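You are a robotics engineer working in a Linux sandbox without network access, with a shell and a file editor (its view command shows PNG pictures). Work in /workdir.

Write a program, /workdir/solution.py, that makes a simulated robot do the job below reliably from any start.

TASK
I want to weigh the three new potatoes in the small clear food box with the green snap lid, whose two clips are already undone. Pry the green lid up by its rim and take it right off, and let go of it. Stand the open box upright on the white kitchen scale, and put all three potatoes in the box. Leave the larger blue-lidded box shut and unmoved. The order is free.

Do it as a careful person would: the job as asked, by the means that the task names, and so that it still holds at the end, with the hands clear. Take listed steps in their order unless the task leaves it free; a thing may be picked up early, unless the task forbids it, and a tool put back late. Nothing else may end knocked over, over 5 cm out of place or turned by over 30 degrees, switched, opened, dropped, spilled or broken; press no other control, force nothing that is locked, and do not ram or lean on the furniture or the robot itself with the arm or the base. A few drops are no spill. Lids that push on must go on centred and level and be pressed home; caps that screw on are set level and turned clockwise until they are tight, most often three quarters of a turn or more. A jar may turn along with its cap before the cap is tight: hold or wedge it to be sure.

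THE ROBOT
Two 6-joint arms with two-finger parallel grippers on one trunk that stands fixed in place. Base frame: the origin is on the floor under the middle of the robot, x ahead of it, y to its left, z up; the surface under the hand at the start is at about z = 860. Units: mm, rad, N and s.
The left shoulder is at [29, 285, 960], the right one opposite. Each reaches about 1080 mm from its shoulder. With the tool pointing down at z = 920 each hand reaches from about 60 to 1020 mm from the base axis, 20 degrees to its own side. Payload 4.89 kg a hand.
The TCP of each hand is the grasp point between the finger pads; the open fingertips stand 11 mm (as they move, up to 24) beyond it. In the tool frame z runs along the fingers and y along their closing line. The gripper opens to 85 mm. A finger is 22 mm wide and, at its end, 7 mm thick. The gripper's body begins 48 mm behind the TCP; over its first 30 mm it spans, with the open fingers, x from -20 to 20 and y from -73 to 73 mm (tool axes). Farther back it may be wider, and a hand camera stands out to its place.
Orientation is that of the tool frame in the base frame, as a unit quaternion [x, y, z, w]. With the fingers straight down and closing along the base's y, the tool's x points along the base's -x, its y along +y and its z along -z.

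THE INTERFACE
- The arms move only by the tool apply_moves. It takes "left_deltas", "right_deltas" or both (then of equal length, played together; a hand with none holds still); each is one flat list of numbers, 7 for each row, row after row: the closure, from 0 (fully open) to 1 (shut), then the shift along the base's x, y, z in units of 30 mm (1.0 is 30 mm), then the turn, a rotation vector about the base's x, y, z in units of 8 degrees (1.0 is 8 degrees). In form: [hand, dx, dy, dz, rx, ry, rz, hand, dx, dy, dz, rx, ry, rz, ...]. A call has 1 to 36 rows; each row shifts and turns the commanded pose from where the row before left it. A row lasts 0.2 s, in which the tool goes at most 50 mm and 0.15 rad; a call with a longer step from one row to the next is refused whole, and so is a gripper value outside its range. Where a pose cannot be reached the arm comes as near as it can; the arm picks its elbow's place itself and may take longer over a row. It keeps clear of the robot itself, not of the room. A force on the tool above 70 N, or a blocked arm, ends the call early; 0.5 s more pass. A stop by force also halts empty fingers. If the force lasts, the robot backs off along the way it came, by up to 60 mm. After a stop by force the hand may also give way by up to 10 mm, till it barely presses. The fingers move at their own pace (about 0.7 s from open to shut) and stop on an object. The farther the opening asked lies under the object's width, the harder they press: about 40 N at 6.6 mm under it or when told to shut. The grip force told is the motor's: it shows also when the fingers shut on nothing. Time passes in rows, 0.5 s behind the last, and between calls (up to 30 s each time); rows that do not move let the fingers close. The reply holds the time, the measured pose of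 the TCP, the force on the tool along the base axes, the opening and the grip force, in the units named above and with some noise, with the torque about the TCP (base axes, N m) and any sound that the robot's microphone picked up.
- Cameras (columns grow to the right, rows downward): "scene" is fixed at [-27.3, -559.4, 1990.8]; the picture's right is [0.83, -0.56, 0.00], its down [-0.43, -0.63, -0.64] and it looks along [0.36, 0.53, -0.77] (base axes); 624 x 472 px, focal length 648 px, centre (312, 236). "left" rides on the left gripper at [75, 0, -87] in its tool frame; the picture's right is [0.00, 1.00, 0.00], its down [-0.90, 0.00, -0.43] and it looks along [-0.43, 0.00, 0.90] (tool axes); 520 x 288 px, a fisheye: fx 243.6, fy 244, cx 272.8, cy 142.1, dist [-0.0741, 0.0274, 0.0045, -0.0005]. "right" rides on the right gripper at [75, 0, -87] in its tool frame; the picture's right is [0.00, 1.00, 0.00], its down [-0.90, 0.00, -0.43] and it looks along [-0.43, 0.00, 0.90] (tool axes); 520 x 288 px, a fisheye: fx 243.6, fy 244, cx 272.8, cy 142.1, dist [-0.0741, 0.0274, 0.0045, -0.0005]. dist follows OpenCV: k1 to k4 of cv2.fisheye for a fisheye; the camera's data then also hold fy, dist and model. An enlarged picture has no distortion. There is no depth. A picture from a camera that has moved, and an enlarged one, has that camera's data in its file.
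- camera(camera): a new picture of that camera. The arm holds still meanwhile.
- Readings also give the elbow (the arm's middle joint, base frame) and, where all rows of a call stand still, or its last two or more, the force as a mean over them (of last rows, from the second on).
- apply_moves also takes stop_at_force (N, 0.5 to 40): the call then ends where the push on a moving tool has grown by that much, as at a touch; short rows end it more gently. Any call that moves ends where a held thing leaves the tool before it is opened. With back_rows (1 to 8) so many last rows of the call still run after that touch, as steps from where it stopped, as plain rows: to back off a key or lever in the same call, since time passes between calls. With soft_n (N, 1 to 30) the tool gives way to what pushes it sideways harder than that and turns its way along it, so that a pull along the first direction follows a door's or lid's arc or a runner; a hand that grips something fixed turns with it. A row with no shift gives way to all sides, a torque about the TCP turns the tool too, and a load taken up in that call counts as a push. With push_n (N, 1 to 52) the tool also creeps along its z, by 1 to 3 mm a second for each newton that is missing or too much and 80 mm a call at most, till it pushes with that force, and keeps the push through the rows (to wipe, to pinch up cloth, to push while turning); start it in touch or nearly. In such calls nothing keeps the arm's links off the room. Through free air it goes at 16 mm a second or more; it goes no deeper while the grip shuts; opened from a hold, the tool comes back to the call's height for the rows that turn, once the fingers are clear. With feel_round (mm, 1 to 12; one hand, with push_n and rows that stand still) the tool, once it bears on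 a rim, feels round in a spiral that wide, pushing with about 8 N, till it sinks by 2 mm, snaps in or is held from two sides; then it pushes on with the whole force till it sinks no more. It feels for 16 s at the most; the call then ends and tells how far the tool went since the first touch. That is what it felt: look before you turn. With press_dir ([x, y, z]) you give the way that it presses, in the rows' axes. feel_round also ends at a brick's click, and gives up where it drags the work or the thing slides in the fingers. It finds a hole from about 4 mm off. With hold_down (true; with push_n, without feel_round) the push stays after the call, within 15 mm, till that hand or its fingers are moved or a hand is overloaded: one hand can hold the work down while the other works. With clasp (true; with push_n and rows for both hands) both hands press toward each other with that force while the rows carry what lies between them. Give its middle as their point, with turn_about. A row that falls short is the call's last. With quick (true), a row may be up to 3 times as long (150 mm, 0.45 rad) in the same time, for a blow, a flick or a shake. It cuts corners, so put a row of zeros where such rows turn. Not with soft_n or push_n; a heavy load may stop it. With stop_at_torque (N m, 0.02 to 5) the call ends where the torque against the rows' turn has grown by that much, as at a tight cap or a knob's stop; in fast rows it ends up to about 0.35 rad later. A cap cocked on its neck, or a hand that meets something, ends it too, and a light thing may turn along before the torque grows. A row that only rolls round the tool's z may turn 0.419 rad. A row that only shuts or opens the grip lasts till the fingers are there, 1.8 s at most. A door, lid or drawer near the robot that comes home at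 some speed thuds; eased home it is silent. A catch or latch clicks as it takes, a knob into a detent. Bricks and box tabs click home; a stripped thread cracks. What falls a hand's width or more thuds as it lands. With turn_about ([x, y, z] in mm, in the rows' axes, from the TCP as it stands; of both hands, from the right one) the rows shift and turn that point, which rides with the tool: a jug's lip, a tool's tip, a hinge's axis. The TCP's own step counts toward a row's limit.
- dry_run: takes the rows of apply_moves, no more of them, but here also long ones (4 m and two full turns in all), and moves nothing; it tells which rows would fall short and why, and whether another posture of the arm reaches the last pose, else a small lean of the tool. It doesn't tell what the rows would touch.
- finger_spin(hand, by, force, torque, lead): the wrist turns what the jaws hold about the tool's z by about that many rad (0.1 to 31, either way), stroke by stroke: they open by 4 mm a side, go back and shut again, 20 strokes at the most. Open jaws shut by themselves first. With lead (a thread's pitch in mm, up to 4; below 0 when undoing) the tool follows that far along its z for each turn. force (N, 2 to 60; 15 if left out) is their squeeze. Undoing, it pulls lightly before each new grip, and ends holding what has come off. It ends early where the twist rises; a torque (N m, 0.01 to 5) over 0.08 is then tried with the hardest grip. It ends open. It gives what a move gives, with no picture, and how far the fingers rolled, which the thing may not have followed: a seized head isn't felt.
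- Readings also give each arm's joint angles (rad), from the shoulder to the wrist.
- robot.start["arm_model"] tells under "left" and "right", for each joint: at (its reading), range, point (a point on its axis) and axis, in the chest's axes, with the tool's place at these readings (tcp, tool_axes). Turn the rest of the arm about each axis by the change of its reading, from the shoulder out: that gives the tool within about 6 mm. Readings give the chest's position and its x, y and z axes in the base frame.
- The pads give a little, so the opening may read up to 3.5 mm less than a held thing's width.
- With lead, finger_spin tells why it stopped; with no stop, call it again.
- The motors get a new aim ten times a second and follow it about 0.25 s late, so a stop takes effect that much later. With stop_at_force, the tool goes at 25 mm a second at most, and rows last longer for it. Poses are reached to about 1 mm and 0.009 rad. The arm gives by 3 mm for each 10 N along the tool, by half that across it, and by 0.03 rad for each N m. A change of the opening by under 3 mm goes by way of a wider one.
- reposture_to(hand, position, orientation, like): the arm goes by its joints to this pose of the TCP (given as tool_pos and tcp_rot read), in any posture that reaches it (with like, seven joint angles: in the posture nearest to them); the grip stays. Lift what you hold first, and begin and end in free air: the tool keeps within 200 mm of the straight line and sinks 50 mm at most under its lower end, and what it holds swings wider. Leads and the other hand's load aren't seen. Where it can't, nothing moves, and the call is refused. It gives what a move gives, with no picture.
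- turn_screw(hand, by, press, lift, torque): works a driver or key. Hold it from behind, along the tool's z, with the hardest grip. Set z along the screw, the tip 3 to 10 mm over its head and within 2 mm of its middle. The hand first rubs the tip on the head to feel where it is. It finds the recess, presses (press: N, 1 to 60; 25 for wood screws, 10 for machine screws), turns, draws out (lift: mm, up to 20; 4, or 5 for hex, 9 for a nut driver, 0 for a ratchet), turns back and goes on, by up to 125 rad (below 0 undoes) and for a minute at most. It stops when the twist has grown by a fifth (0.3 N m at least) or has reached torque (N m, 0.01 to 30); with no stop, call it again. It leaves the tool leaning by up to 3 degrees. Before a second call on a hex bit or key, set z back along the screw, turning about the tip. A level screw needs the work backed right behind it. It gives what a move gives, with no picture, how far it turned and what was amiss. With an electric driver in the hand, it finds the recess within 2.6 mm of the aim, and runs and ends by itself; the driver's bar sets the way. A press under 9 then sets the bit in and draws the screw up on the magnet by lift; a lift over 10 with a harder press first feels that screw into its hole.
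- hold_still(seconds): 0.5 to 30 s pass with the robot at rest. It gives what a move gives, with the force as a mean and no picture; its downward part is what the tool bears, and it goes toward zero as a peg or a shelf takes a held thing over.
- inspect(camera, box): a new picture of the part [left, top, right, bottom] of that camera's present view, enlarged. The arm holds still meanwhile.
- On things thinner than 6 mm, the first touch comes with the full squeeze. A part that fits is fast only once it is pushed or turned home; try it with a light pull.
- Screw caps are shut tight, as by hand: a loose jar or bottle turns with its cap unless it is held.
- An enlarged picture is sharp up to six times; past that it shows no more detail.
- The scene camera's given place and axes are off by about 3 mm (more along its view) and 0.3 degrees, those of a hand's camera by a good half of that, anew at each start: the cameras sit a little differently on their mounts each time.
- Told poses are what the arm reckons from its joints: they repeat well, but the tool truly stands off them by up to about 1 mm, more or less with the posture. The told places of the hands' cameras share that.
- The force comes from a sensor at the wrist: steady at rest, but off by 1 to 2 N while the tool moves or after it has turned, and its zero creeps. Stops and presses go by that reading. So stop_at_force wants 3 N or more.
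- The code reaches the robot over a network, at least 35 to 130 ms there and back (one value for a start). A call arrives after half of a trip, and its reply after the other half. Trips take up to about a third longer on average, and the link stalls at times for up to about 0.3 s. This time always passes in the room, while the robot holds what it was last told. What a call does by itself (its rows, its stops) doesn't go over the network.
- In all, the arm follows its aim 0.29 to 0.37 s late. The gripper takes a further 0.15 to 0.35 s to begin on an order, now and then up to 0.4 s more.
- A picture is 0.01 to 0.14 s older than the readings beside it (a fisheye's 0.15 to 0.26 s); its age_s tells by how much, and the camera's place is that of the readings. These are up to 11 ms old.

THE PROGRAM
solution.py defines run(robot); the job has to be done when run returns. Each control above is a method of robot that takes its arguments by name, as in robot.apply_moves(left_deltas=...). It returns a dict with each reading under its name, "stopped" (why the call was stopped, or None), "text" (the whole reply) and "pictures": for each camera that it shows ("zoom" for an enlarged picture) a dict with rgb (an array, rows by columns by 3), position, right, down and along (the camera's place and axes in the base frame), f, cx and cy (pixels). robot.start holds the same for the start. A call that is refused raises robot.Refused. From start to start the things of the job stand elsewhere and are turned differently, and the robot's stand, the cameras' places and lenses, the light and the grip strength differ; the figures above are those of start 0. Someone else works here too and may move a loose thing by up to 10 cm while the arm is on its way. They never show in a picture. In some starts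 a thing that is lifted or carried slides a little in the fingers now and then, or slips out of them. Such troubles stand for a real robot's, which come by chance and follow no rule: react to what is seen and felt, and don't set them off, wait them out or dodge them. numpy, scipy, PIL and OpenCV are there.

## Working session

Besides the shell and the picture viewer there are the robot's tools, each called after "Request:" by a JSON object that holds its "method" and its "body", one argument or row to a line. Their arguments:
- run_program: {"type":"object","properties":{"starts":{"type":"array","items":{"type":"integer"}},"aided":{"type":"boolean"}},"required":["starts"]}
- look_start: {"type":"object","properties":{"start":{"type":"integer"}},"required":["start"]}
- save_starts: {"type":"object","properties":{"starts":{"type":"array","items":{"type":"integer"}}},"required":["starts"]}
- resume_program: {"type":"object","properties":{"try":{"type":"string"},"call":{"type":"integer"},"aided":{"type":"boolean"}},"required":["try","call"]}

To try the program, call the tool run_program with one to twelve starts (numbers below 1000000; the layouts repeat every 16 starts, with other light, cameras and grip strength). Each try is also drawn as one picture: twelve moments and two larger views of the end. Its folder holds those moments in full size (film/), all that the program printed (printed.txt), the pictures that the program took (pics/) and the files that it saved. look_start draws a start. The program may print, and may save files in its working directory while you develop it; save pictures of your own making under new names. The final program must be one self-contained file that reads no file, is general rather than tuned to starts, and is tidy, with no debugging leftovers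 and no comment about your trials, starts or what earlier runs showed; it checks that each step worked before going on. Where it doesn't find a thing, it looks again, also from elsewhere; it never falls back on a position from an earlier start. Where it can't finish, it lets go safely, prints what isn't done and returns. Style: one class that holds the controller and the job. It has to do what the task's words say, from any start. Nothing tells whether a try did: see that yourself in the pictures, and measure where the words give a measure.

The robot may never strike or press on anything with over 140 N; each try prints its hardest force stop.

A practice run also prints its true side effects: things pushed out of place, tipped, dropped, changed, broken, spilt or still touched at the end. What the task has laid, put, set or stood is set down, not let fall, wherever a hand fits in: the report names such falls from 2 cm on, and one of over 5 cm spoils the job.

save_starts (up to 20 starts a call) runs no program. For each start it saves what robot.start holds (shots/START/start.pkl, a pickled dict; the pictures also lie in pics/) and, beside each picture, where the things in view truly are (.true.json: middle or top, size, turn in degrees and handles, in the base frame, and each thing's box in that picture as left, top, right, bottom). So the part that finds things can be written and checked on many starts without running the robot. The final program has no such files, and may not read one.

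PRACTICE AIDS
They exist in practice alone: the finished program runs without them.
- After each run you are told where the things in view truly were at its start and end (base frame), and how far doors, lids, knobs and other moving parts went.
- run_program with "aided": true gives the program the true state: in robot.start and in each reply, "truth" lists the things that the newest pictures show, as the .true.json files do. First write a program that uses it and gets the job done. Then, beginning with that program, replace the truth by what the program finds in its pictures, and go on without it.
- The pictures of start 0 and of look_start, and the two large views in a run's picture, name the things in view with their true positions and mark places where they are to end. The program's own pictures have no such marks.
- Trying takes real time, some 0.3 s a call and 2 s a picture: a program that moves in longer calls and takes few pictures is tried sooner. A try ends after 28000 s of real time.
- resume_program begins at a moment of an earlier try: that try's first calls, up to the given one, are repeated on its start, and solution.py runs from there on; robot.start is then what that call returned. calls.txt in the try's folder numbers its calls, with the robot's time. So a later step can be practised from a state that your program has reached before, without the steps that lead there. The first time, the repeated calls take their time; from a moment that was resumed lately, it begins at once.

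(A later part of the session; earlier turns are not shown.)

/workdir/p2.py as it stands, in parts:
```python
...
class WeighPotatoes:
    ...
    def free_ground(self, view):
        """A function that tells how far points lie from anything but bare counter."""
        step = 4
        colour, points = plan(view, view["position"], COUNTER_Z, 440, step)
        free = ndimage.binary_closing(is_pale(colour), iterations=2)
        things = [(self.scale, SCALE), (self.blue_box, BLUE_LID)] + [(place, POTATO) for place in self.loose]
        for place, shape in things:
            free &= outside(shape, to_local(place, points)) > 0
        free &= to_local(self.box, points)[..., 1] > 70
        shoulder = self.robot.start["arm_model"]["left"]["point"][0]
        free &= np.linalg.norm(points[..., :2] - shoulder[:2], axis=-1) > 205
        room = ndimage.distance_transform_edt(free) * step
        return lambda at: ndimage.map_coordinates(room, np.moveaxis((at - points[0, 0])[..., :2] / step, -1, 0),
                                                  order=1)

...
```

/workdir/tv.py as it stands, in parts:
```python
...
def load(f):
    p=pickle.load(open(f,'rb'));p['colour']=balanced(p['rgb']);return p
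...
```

```bash
cd /workdir && cat dev.py; cat tv.py; cat dm.py; ls runs | tail -30
```

```text
class Dev(WeighPotatoes):
    def line(self, hand, what):
        import sys
        r = self.reading; f = sys._getframe(2); names = []
        while f and len(names) < 2:
            if f.f_code.co_name not in ('shift', 'travel', 'grip', 'rise', 'let_go', 'look_down'): names.append(f.f_code.co_name)
            f = f.f_back
        q = lambda v: ','.join(f'{x:.0f}' if abs(x) > 30 else f'{x:.1f}' for x in v)
        print(f"{r['clock']:.0f} {names[0]} {what} {hand[0]} {q(r[hand+'_tool_pos'])} F {q(r[hand+'_ft_force'])} w {r[hand+'_grip_width']}", ('RF ' + q(r['right_ft_force'])) if self.width['right'] == 0 else '', r.get('heard', ''), (r['stopped'] or '')[24:70], [l for l in r['text'].split('\n') if 'leant' in l] or '', file=self.logf, flush=True)
    def move(self, hand, *a, **k):
        try: return super().move(hand, *a, **k)
        finally: self.line(hand, 'mv')
    def reposture(self, hand, *a, **k):
        try: return super().reposture(hand, *a, **k)
        finally: self.line(hand, 'repo')
    def look(self, hand):
        import pickle, sys
        v = super().look(hand); self.n = getattr(self, 'n', -1) + 1
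        f = sys._getframe(1); name = f.f_code.co_name if f.f_code.co_name != 'look_down' else f.f_back.f_code.co_name
        pickle.dump({k: x for k, x in v.items() if k != 'colour'}, open(f'd{self.n:02d}_{name}.pkl', 'wb'))
        print('  look', self.n, name, file=self.logf); return v


def run(robot):
    import builtins
    Dev.logf = open('log.txt', 'w'); np.set_printoptions(precision=2, suppress=True)
    def short(x):
        if isinstance(x, (tuple, list)): return '(' + ' '.join(short(y) for y in x) + ')'
        if isinstance(x, np.ndarray) and x.shape == (4,): return f'[{x[0]:.0f},{x[1]:.0f},{x[2]:.0f},{np.degrees(x[3]):.0f}]'
        return f'{x:.2f}' if isinstance(x, (float, np.floating)) else str(x)
    def wrap(fn):
        def w(*a, **k):
            r = fn(*a, **k); print('    ', fn.__name__, short(r), file=Dev.logf, flush=True); return r
        return w
    g = WeighPotatoes.run.__globals__
    for n in ('fit_lid', 'find_blue_box', 'find_scale', 'match_rim'): g[n] = wrap(g[n])
    for n in ('potatoes_in', 'choose_lid_spot', 'potato_grip'): setattr(Dev, n, wrap(getattr(Dev, n)))
    def pr(*a, **k):
        builtins.print(*a, **k)
        if 'file' not in k: builtins.print('>>>', *a, file=Dev.logf, flush=True)
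    g['print'] = pr
    job = Dev(robot)
    if 'experiment' in g: g['experiment'](job)
    else: job.run()
import sys,glob,pickle,time,collections
from p1 import *
def load(f):
    p=pickle.load(open(f,'rb'));p['colour']=balanced(p['rgb']);return p
def th(p,name,pred=lambda t:True): return [t for t in p['truth'] if t['name']==name and 'tilt' in t and pred(t)]
def err(pl,t,off=0): return [pl[0]-t['centre'][0],pl[1]-t['centre'][1],np.degrees(fold(pl[3]-np.radians(t['yaw']+off)))]
def files(tag): return sorted(glob.glob(f'runs/02[01]*/d*_{tag}.pkl'))
def rep(tag,E,t0,miss):
    E=np.array(E);print(f'{tag:16s}',len(E),'miss',miss,*(('mean',E.mean(0).round(2),'sd',E.std(0).round(2),'min',E.min(0).round(2),'max',E.max(0).round(2)) if len(E) else ()),'t',round((time.time()-t0)/(len(E)+len(miss)),2))
np.set_printoptions(suppress=True,linewidth=200)
if __name__=='__main__':
  w=sys.argv[1]
  if 'l' in w:
    for tag in('survey_l','survey_r','pre','pre2','hold','laid'):
        E=[];t0=time.time();m=[]
        for f in files(tag):
            p=load(f);t=th(p,'lid',lambda t:t['size'][0]<180)
            if not t:continue
            t=t[0];z=t['foot_top_z'][0]
            if tag in('pre2','hold'): pl,a=fit_lid(p,np.array([t['centre'][0]+2,t['centre'][1]-2,z,fold(np.radians(t['yaw']))+.02]))
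            else:
                pl=find_lid(p,t['centre'],z,200);a=0 if pl is None else fit_lid(p,pl)[1]
            if pl is None:m.append(f[9:17])
            else:E.append(err(pl,t)+[a])
        rep('lid '+tag,E,t0,m)
  if 'b' in w:
    for tag in('survey_r','box','pots'):
        E=[];t0=time.time();m=[]
        for f in files(tag):
            p=load(f);t=th(p,'lid',lambda t:t['size'][0]>180)[0];pl=find_blue_box(p,t['centre'],100)
            if pl is None:m.append(f[9:17])
            else:E.append(err(pl,t))
        rep('blue '+tag,E,t0,m)
  if 's' in w:
    for tag in('survey_l','survey_r','scale','laid','boxlift','onscale'):
        E=[];t0=time.time();m=[]
        for f in files(tag):
            p=load(f);t=th(load(f[:f.rindex('/')]+'/d02_scale.pkl'),'kitchen scale')[0];pl=find_scale(p,t['centre'],300)
            if pl is None:m.append(f[14:17])
            else:E.append(err(pl,t,90))
        rep('scale '+tag,E,t0,m)
  if 'r' in w:
    for tag in('box','box2','onscale','overbox','inbox','pots','scale'):
        E=[];t0=time.time();m=[]
        for f in files(tag):
            p=load(f);t=th(p,'food box' if tag!='scale' else 'kitchen scale')[0];pl,a=match_rim(p,t['centre'],t['foot_top_z'][tag=='scale'],120)
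            E.append(err(pl,t)+[a])
        rep('rim '+tag,E,t0,m)
  if 'p' in w:
    for tag in('survey_l','survey_r','scale','laid','pots','pot110','pot50','inbox'):
        E=[];t0=time.time();m=[];fp=[]
        for f in files(tag):
            p=load(f);T=th(p,'new potato');z=882 if tag=='inbox' else 860;P=find_potatoes(p,p['position']+np.array([100,0,0]),z,450)
            for t in T:
                uv=project(p,np.array(t['centre']))
                if abs(t['centre'][2]-17-z)>9 or not(30<uv[0]<500 and 15<uv[1]<165) or tag in('pot110','pot50') and apart(t['centre'],p['position'])>90:continue
                q=min(P,key=lambda q:apart(q,t['centre']),default=None)
                if q is None or apart(q,t['centre'])>30:m.append(f[14:21])
                else:E.append(err(q,t))
            fp+=[(f[14:21],q[:2].round().tolist()) for q in P if min([apart(q,t['centre']) for t in T],default=99)>45]
        rep('pot '+tag,E,t0,m);print('   FP',len(fp),fp[:6])
import sys,pickle,cv2,numpy as np
cols=int(sys.argv[1]);ims=[]
for f in sys.argv[2:]:
    p=pickle.load(open(f,'rb'));i=cv2.resize(np.ascontiguousarray(np.asarray(p['rgb'])[:,:,::-1]),(520,288))
    cv2.putText(i,f.replace('runs/','')[:-4],(3,12),0,.45,(0,0,255),1);ims.append(i)
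while len(ims)%cols: ims.append(np.zeros_like(ims[0]))
cv2.imwrite('/tmp/m.png',np.vstack([np.hstack(ims[k:k+cols]) for k in range(0,len(ims),cols)]))
005_start8
006_start8
007_start8
008_start8
009_start1
010_start8
011_start8
012_start3
013_start3
014_start3
015_start3
016_start3
017_start3
018_start3
019_start5
020_start5
021_start0
021_start1
021_start10
021_start11
021_start12
021_start13
021_start2
021_start4
021_start6
021_start7
021_start8
021_start9
022_start4
023_start4
```

```bash
cd /workdir && sed -i "s/pl,a=match_rim(p,t\['centre'\],/pl,a=match_rim(p,np.array([*t['centre'],0]),/" tv.py && timeout 550 python3 tv.py r; python3 - <<'E'
import pickle
s=pickle.load(open('shots/0/start.pkl','rb'));print(s.keys());print(s['arm_model']['left'])
E
```

```text
rim box          9 miss [] mean [-1.12 -1.09 -0.22  0.83] sd [1.52 1.67 0.25 0.09] min [-3.  -4.  -0.5  0.7] max [2.   2.01 0.   0.93] t 0.84
rim box2         9 miss [] mean [-0.77  0.47  0.39  0.65] sd [1.32 1.44 0.87 0.05] min [-2.01 -1.04 -1.    0.53] max [2.   4.03 2.   0.72] t 0.8
rim onscale      9 miss [] mean [-1.89 -0.22 -0.17  0.77] sd [1.37 1.13 0.41 0.12] min [-4.   -2.   -1.    0.61] max [0.   2.   0.5  0.93] t 0.86
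rim overbox      27 miss [] mean [-3.04  0.07  0.02  0.69] sd [1.83 1.53 1.01 0.07] min [-6.02 -2.   -3.    0.5 ] max [1.   3.97 2.   0.82] t 0.85
rim inbox        27 miss [] mean [-1.96 -0.19 -0.    0.78] sd [1.67 1.22 0.41 0.11] min [-4.01 -2.01 -1.    0.57] max [1.01 3.   0.5  0.93] t 0.83
rim pots         36 miss [] mean [ 3.51 -6.23  1.31  0.57] sd [22.14 28.29 14.97  0.12] min [ -10.   -148.35  -23.5     0.28] max [101.33   7.45  85.     0.79] t 0.78
rim scale        13 miss [] mean [-64.56  -2.28 -14.5    0.37] sd [30.89 37.75 30.9   0.04] min [-112.89 -101.05  -87.5     0.32] max [23.13 20.53  4.5   0.45] t 0.78
dict_keys(['stopped', 'text', 'clock', 'left_tool_pos', 'left_tcp_rot', 'left_ft_force', 'left_wrist_torque', 'left_grip_width', 'left_grip_force', 'left_joint angles', 'left_elbow', 'right_tool_pos', 'right_tcp_rot', 'right_ft_force', 'right_wrist_torque', 'right_grip_width', 'right_grip_force', 'right_joint angles', 'right_elbow', 'chest position', 'chest axes', 'pictures', 'arm_model'])
{'at': [0.22235, -0.16284, 0.0, 1.47742, 1.31336, 1.5708, 0.22131], 'range': [[-2.96706, 2.96706], [-1.65806, 1.95477], [0.0, 0.0], [0.03491, 2.86234], [-1.15192, 4.76475], [-2.96706, 2.96706], [-3.05433, 3.05433]], 'point': [[60.0, 420.0, 0.0], [29.6, 285.4, 0.0], [29.6, 285.4, 0.0], [-8.7, 428.4, 419.4], [361.1, 344.8, 518.7], [333.1, 220.9, 518.7], [430.6, 198.9, 418.6]], 'axis': [[0.0, 0.0, -1.0], [0.2205, 0.9754, 0.0], [0.0, 0.0, 0.0], [0.2205, 0.9754, 0.0], [-0.2205, -0.9754, 0.0], [0.9754, -0.2205, -0.0012], [0.0012, -0.0002, 1.0]], 'slides': [False, False, False, False, False, False, False], 'tcp': [430.4, 198.9, 276.5], 'tool_axes': [[-1.0, 0.001, 0.0012], [0.001, 1.0, 0.0002], [-0.0012, 0.0002, -1.0]]}
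```

```bash
cd /workdir && sed -i 's/axis=-1) > 205/axis=-1) > 215/' p2.py && cat p1.py p2.py dev.py > solution.py && python3 -c "import solution"
```

```text
(no output)
```

Request:
{"method": "run_program", "body": {
  "starts": [16]
}}

```text
start 16: the program ran to its end; ended at 225 s after 118 calls; force stops 0; side effects: none; picture: runs/024_start16/film.png
truly, at the start (base frame, mm): food box middle [500.0, -100.0, 954.0], turned 180.0 degrees; kitchen scale pan top [688.0, 145.0, 878.0], turned -90.0 degrees; new potato middle [501.0, 110.0, 877.0], turned -65.0 degrees; food box top [500.0, -100.0, 928.0], turned 180.0 degrees; new potato middle [476.0, 407.0, 877.0], turned 112.0 degrees; new potato middle [336.0, 101.0, 876.0], turned -57.0 degrees; green-lidded food box clip middle [402.0, -100.0, 989.0], turned to 100.0 degrees (shut 0.0, open 100.0); lid middle [500.0, -100.0, 983.0], turned 180.0 degrees; sandwich box clip middle [405.0, -100.0, 912.0], turned to 0.0 degrees (shut 0.0, open 100.0); green-lidded food box clip middle [598.0, -100.0, 989.0], turned to 100.0 degrees (shut 0.0, open 100.0); lid middle [500.0, -100.0, 919.0], turned 180.0 degrees; slice of bread middle [680.0, 366.0, 873.0]; bread plate middle [680.0, 365.0, 870.0], turned 180.0 degrees; sandwich box middle [500.0, -100.0, 890.0], turned 180.0 degrees; kitchen scale middle [670.0, 145.0, 869.0], turned -90.0 degrees; kitchen scale tare button middle [584.0, 90.0, 879.0], slid to -0.0 (shut 0.0, open 2.0)
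truly, at the end (base frame, mm): food box middle [686.0, 146.0, 908.0], turned -180.0 degrees; kitchen scale pan top [688.0, 145.0, 878.0], turned -90.0 degrees; new potato middle [723.0, 144.0, 899.0], turned -83.0 degrees; food box top [686.0, 146.0, 882.0], turned -180.0 degrees; new potato middle [636.0, 147.0, 899.0], turned 98.0 degrees; new potato middle [685.0, 136.0, 898.0], turned -102.0 degrees; green-lidded food box clip middle [469.0, 174.0, 874.0], turned to 99.6 degrees (shut 0.0, open 100.0); lid middle [420.0, 259.0, 868.0], turned 120.0 degrees; kitchen scale tare button middle [584.0, 90.0, 879.0], slid to -0.0 (shut 0.0, open 2.0); green-lidded food box clip middle [371.0, 344.0, 874.0], turned to 99.6 degrees (shut 0.0, open 100.0); sandwich box clip middle [405.0, -100.0, 912.0], turned to 0.0 degrees (shut 0.0, open 100.0); lid middle [500.0, -100.0, 919.0], turned 180.0 degrees; sandwich box middle [500.0, -100.0, 890.0], turned 180.0 degrees; kitchen scale middle [670.0, 145.0, 869.0], turned -90.0 degrees; sandwich box clip middle [595.0, -100.0, 912.0], turned to 0.0 degrees (shut 0.0, open 100.0)
truly, parts that move: green-lidded food box clip turns from 0 (shut) to 100 (open) degrees: 100 at the start, 99.9 to 100 on the way, 99.9 at the end; sandwich box clip turns from 0 (shut) to 100 (open) degrees: 0 at the start, 0 to 0 on the way, 0 at the end; green-lidded food box clip turns from 0 (shut) to 100 (open) degrees: 100 at the start, 99.9 to 100 on the way, 99.9 at the end; kitchen scale tare button slides from 0 (shut) to 2 (open) mm: -0 at the start, -0 to -0 on the way, -0 at the end; sandwich box clip turns from 0 (shut) to 100 (open) degrees: 0 at the start, 0 to 0 on the way, 0 at the end; sandwich box clip turns from 0 (shut)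 to 100 (open) degrees: 0 at the start, 0 to 0 on the way, 0 at the end; toaster browning dial turns from 0 (shut) to 250 (open) degrees: 100 at the start, 100 to 100 on the way, 100 at the end; green-lidded food box clip turns from 0 (shut) to 100 (open) degrees: 99.9 at the start, 99.9 to 99.9 on the way, 99.9 at the end
Done: the lid is off, and the box stands on the scale with the three potatoes in it.
```

View /workdir/runs/024_start16/film.png

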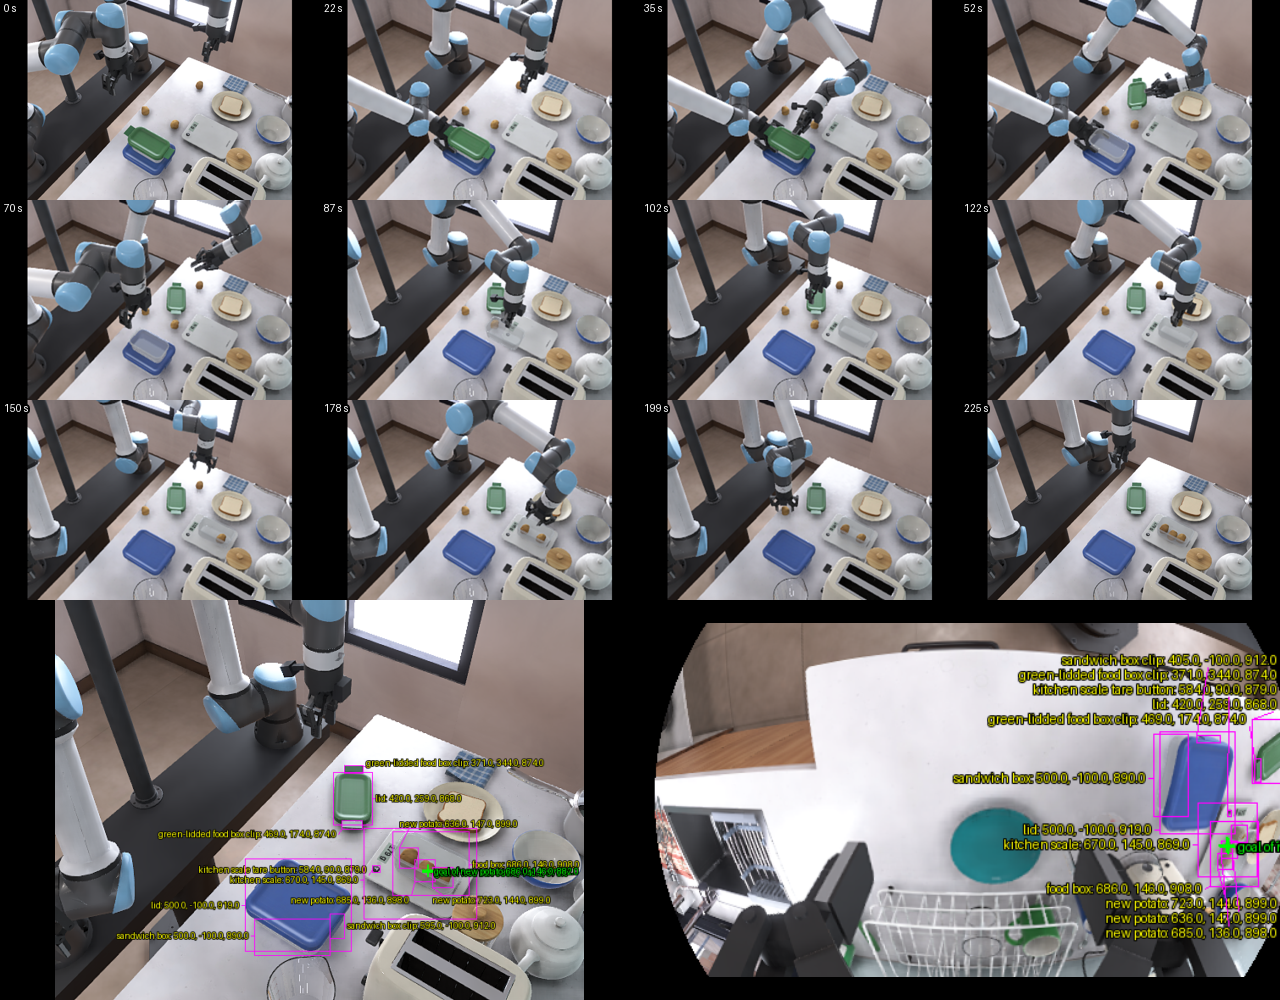

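```bash
cd /workdir && cat runs/024_start16/log.txt | cut -c1-150
```

```text
  look 0 find_closed_box
     fit_lid ([501,-101,975,-0] 0.98)
2 find_closed_box mv l 411,280,1200 F 0.3,0.2,0.2 w 85.2    
4 find_closed_box mv r 476,-101,1129 F 0.0,0.3,0.2 w 85.2    
  look 1 find_closed_box
     fit_lid ([498,-100,975,-0] 0.97)
     find_blue_box [499,-100,921,-0]
     potatoes_in ([337,100,860,-74] [500,111,860,-84])
7 take_lid_off mv l 408,280,1200 F 0.6,0.4,0.1 w 85.2    
  look 2 take_lid_off
9 find_scale mv l 609,180,1150 F -0.5,0.3,0.0 w 85.2    
  look 3 find_scale
     find_scale [669,143,860,0]
     potatoes_in ([476,406,860,-76] [500,108,860,-80])
     potatoes_in ([334,100,860,-58] [477,405,860,-89] [499,107,860,-70])
15 steady_box repo r 393,-100,1094 F -2.1,-7.5,6.3 w 85.2    
  look 4 steady_box
     fit_lid ([498,-98,975,-0] 0.98)
18 steady_box mv r 392,-100,947 F -1.7,-7.4,6.5 w 85.2    
  look 5 steady_box
     fit_lid ([500,-98,975,0] 0.94)
22 steady_box mv r 458,-100,946 F -0.1,-0.3,-0.4 w 85.2    
24 steady_box mv r 458,-100,946 F -0.5,-0.4,-0.4 w 77.6 RF -0.5,-0.4,-0.4   
  look 6 steady_box
     fit_lid ([495,-97,975,-0] 0.93)
26 pinch_rim mv l 536,94,1129 F 1.0,-0.6,-6.8 w 85.2 RF -0.2,-0.1,-0.2   
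29 pinch_rim repo l 501,-7.1,1094 F 1.3,-1.9,-10.7 w 85.2 RF -0.2,-0.3,0.1   
31 pinch_rim mv l 500,-8.5,990 F 1.1,-1.6,-10.1 w 31.6 RF -0.6,-0.6,-0.2   
32 pinch_rim mv l 501,-32,987 F 1.4,-0.9,-10.4 w 31.6 RF -0.3,0.1,-0.2   
34 pinch_rim mv l 500,-37,987 F 1.4,-1.4,-10.1 w 31.6 RF -0.4,0.1,-0.1   
35 pinch_rim mv l 500,-39,987 F 1.5,-1.5,-10.0 w 31.6 RF -0.6,-0.4,-0.4   
36 pinch_rim mv l 501,-41,987 F 1.0,0.3,-9.7 w 31.6 RF 0.4,-2.1,-0.2   
37 pinch_rim mv l 501,-34,987 F 1.6,-2.2,-10.2 w 31.6 RF -0.3,-0.3,-0.2   
38 pinch_rim mv l 501,-34,987 F 1.2,-2.4,-9.7 w 17.6 RF -0.4,0.1,-0.3   
40 pry mv l 500,-35,993 F 2.1,0.5,-10.3 w 17.6 RF 0.4,-1.9,1.2 pop  
42 pry mv l 500,-32,985 F 1.3,-1.9,-11.9 w 17.2 RF 0.3,-1.1,2.4   
43 pry mv l 500,-23.5,986 F 1.2,-2.2,-11.9 w 17.2 RF -0.4,-1.1,3.0   
44 pry mv l 500,-12.2,998 F 1.6,-2.6,-11.4 w 17.2 RF -0.2,0.0,2.6   
46 pry mv l 530,-12.0,1053 F 1.6,-2.1,-12.0 w 17.2 RF 0.1,-0.4,2.7   
48 swing_left_round repo l 540,87,1054 F 1.4,-2.7,-13.8 w 17.2 RF -0.5,0.0,1.9   
     choose_lid_spot [420,264,860,-60]
50 lay_lid_down mv l 479,293,1023 F 1.7,-2.9,-14.1 w 17.2 RF -0.3,-1.3,3.2   
  look 7 lay_lid_down
     potatoes_in ([326,96,860,52])
52 lay_lid_down mv l 476,292,923 F 1.1,-2.1,-12.4 w 17.2 RF -0.5,0.0,3.0   
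54 lay_lid_down mv l 477,292,903 F 0.3,-0.4,0.8 w 17.2 RF 0.1,0.1,2.3   
56 lay_lid_down mv l 476,292,902 F 0.7,0.3,-0.7 w 26.0 RF -0.1,-0.4,3.0   
58 lay_lid_down mv l 492,301,903 F 0.0,-0.3,-0.4 w 26.0 RF -0.7,-0.2,3.0   
60 lay_lid_down mv l 493,301,1099 F -0.3,0.0,1.1 w 26.0 RF -0.2,0.0,2.4   
61 park_right mv r 457,-100,946 F -0.4,-0.2,-0.3 w 85.2    
63 park_right mv r 390,-99,946 F 0.1,-0.3,-0.7 w 85.2    
65 park_right mv r 389,-99,1095 F -0.3,-0.5,-0.7 w 85.2    
70 park_right repo r 485,-140,1184 F 1.8,7.5,-6.9 w 85.2    
74 park_right mv r 400,-541,1250 F 2.2,7.6,-6.3 w 85.2    
77 find_open_box mv l 485,-99,1094 F -1.0,2.3,12.3 w 26.0    
  look 8 find_open_box
     match_rim ([497,-99,924,2] 0.59)
     find_scale [670,146,860,0]
80 carry_box mv l 495,-56,1026 F -1.0,2.5,11.8 w 34.8    
  look 9 carry_box
     match_rim ([498,-100,924,1] 0.60)
82 carry_box mv l 497,-57,986 F 0.2,0.1,0.6 w 34.8    
84 take_up mv l 497,-57,986 F -0.1,-0.4,2.3 w 7.2    
85 carry_box mv l 497,-57,1002 F 0.2,-0.2,-1.4 w 7.2    
87 carry_box mv l 592,66,1002 F -0.4,-0.7,-0.9 w 7.2    
  look 10 carry_box
     find_scale [670,145,860,0]
89 carry_box mv l 668,163,1002 F 0.4,-0.2,-0.8 w 7.2    
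  look 11 carry_box
     find_scale [668,141,860,-2]
91 carry_box mv l 687,188,962 F -0.1,-0.1,-0.5 w 7.2    
94 carry_box mv l 687,188,941 F -0.2,-0.1,-0.7 w 7.2   hand): the force on the tool changed by as muc 
96 carry_box mv l 687,188,941 F -0.1,0.0,-0.5 w 30.0    
97 carry_box mv l 686,188,1001 F 0.0,-0.4,-1.0 w 30.0    
99 find_open_box mv l 678,146,1056 F 0.0,0.3,0.1 w 30.0    
  look 12 find_open_box
     match_rim ([687,145,878,-1] 0.62)
     find_scale [668,144,860,0]
102 pick_potato mv l 499,107,1080 F 0.3,0.7,-0.1 w 70.0    
  look 13 sight_potato
     potatoes_in ([500,107,860,-74])
     potato_grip ([500,107,890,-74] 64.00)
105 pick_potato mv l 499,107,1080 F -0.5,-1.3,-4.1 w 64.0    
109 lower_fingers mv l 499,108,1000 F 0.0,-0.3,0.4 w 64.0    
  look 14 sight_potato
     potatoes_in ([333,101,860,-58] [499,109,860,-78])
     potato_grip ([499,109,890,-78] 64.00)
110 pick_potato mv l 498,109,1000 F -0.2,-0.8,-0.2 w 64.0    
113 lower_fingers mv l 498,109,930 F -0.2,0.2,0.7 w 64.0    
  look 15 sight_potato
     potatoes_in ([332,100,860,49] [500,108,860,-80])
116 lower_fingers mv l 499,108,890 F -0.1,0.3,-0.4 w 64.0    
118 take_up mv l 499,108,891 F -0.3,0.2,0.3 w 40.4    
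119 put_potato_in mv l 499,109,984 F 0.3,0.3,-1.7 w 40.4    
122 put_potato_in mv l 687,144,1008 F 0.6,1.6,3.7 w 40.4    
  look 16 put_potato_in
     match_rim ([687,145,878,-3] 0.66)
126 put_potato_in mv l 708,142,997 F -0.8,0.4,0.5 w 40.4    
132 put_potato_in mv l 721,142,915 F 0.4,-0.2,0.3 w 40.4   hand): the force on the tool changed by as muc 
133 put_potato_in mv l 721,142,915 F 0.4,0.3,0.4 w 48.0    
135 put_potato_in mv l 700,145,1002 F 0.7,-0.6,-0.7 w 48.0    
140 find_open_box mv l 677,144,1055 F 1.7,1.4,2.9 w 48.0    
  look 17 find_open_box
     match_rim ([687,146,878,0] 0.65)
     find_scale [669,143,860,-0]
143 pick_potato mv l 477,404,1080 F 2.0,1.3,2.7 w 70.0    
  look 18 sight_potato
     potatoes_in ([476,405,860,-81])
     potato_grip ([476,405,890,-81] 64.00)
146 pick_potato mv l 476,404,1080 F 1.4,-0.2,-2.0 w 64.0    
150 lower_fingers mv l 476,404,1000 F 0.0,-0.4,0.5 w 64.0    
  look 19 sight_potato
     potatoes_in ([475,406,860,-77])
     potato_grip ([475,406,890,-77] 64.00)
151 pick_potato mv l 475,406,1000 F 0.0,-0.3,0.4 w 64.0    
155 lower_fingers mv l 475,406,930 F 0.3,0.0,0.5 w 64.0    
  look 20 sight_potato
     potatoes_in ([475,406,860,-78])
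157 lower_fingers mv l 475,405,890 F -0.2,0.0,-0.3 w 64.0    
160 take_up mv l 475,405,890 F 0.1,-0.1,-0.2 w 39.2    
161 put_potato_in mv l 475,405,984 F -0.3,-0.4,-1.0 w 39.2    
164 put_potato_in mv l 687,145,1008 F 0.4,2.3,3.8 w 39.2    
  look 21 put_potato_in
     match_rim ([687,145,878,-2] 0.65)
168 put_potato_in mv l 664,145,996 F 0.9,-0.7,-3.1 w 39.2    
174 put_potato_in mv l 652,145,914 F -0.4,0.1,1.3 w 39.2   hand): the force on the tool changed by as muc 
175 put_potato_in mv l 652,145,914 F -0.5,0.4,-0.2 w 46.0    
178 put_potato_in mv l 673,146,1002 F -0.3,0.0,-1.2 w 46.0    
182 find_open_box mv l 676,145,1055 F -0.1,2.2,7.4 w 46.0    
  look 22 find_open_box
     match_rim ([682,145,878,-1] 0.71)
     find_scale [669,143,860,-0]
185 pick_potato mv l 332,102,1080 F 0.3,1.9,6.5 w 70.0    
  look 23 sight_potato
     potatoes_in ([334,99,860,-55])
     potato_grip ([334,99,890,-55] 64.00)
188 pick_potato mv l 333,99,1080 F -0.9,1.5,3.4 w 64.0    
192 lower_fingers mv l 334,99,1000 F 0.3,-0.5,0.4 w 64.0    
  look 24 sight_potato
     potatoes_in ([333,100,860,-58])
     potato_grip ([333,100,890,-58] 64.00)
193 pick_potato mv l 332,101,1000 F 0.3,-0.2,0.0 w 64.0    
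196 lower_fingers mv l 333,101,930 F -0.5,0.0,0.8 w 64.0    
  look 25 sight_potato
     potatoes_in ([333,100,860,-58])
199 lower_fingers mv l 333,100,890 F 0.7,0.0,-0.3 w 64.0    
201 take_up mv l 333,100,891 F -0.1,-0.1,-0.6 w 38.0    
203 put_potato_in mv l 333,100,984 F -0.1,-0.1,-1.5 w 38.0    
206 put_potato_in mv l 681,146,1008 F 0.3,0.9,2.1 w 38.0    
  look 26 put_potato_in
     match_rim ([681,144,878,-2] 0.71)
210 put_potato_in mv l 679,144,997 F -0.6,-0.6,-2.8 w 38.0    
214 put_potato_in mv l 679,144,931 F 0.5,0.0,1.3 w 38.0   hand): the force on the tool changed by as muc 
216 put_potato_in mv l 679,144,931 F 0.0,-0.2,0.1 w 45.2    
217 put_potato_in mv l 678,144,1002 F 0.1,-0.7,0.0 w 45.2    
222 find_open_box mv l 670,144,1055 F 1.3,1.4,5.4 w 45.2    
  look 27 find_open_box
     match_rim ([682,145,878,-1] 0.66)
     find_scale [668,144,860,0]
225 survey_potatoes mv l 398,150,1189 F 1.1,1.7,5.1 w 45.2    
  look 28 survey_potatoes
     potatoes_in ()
>>> Done: the lid is off, and the box stands on the scale with the three potatoes in it.
```

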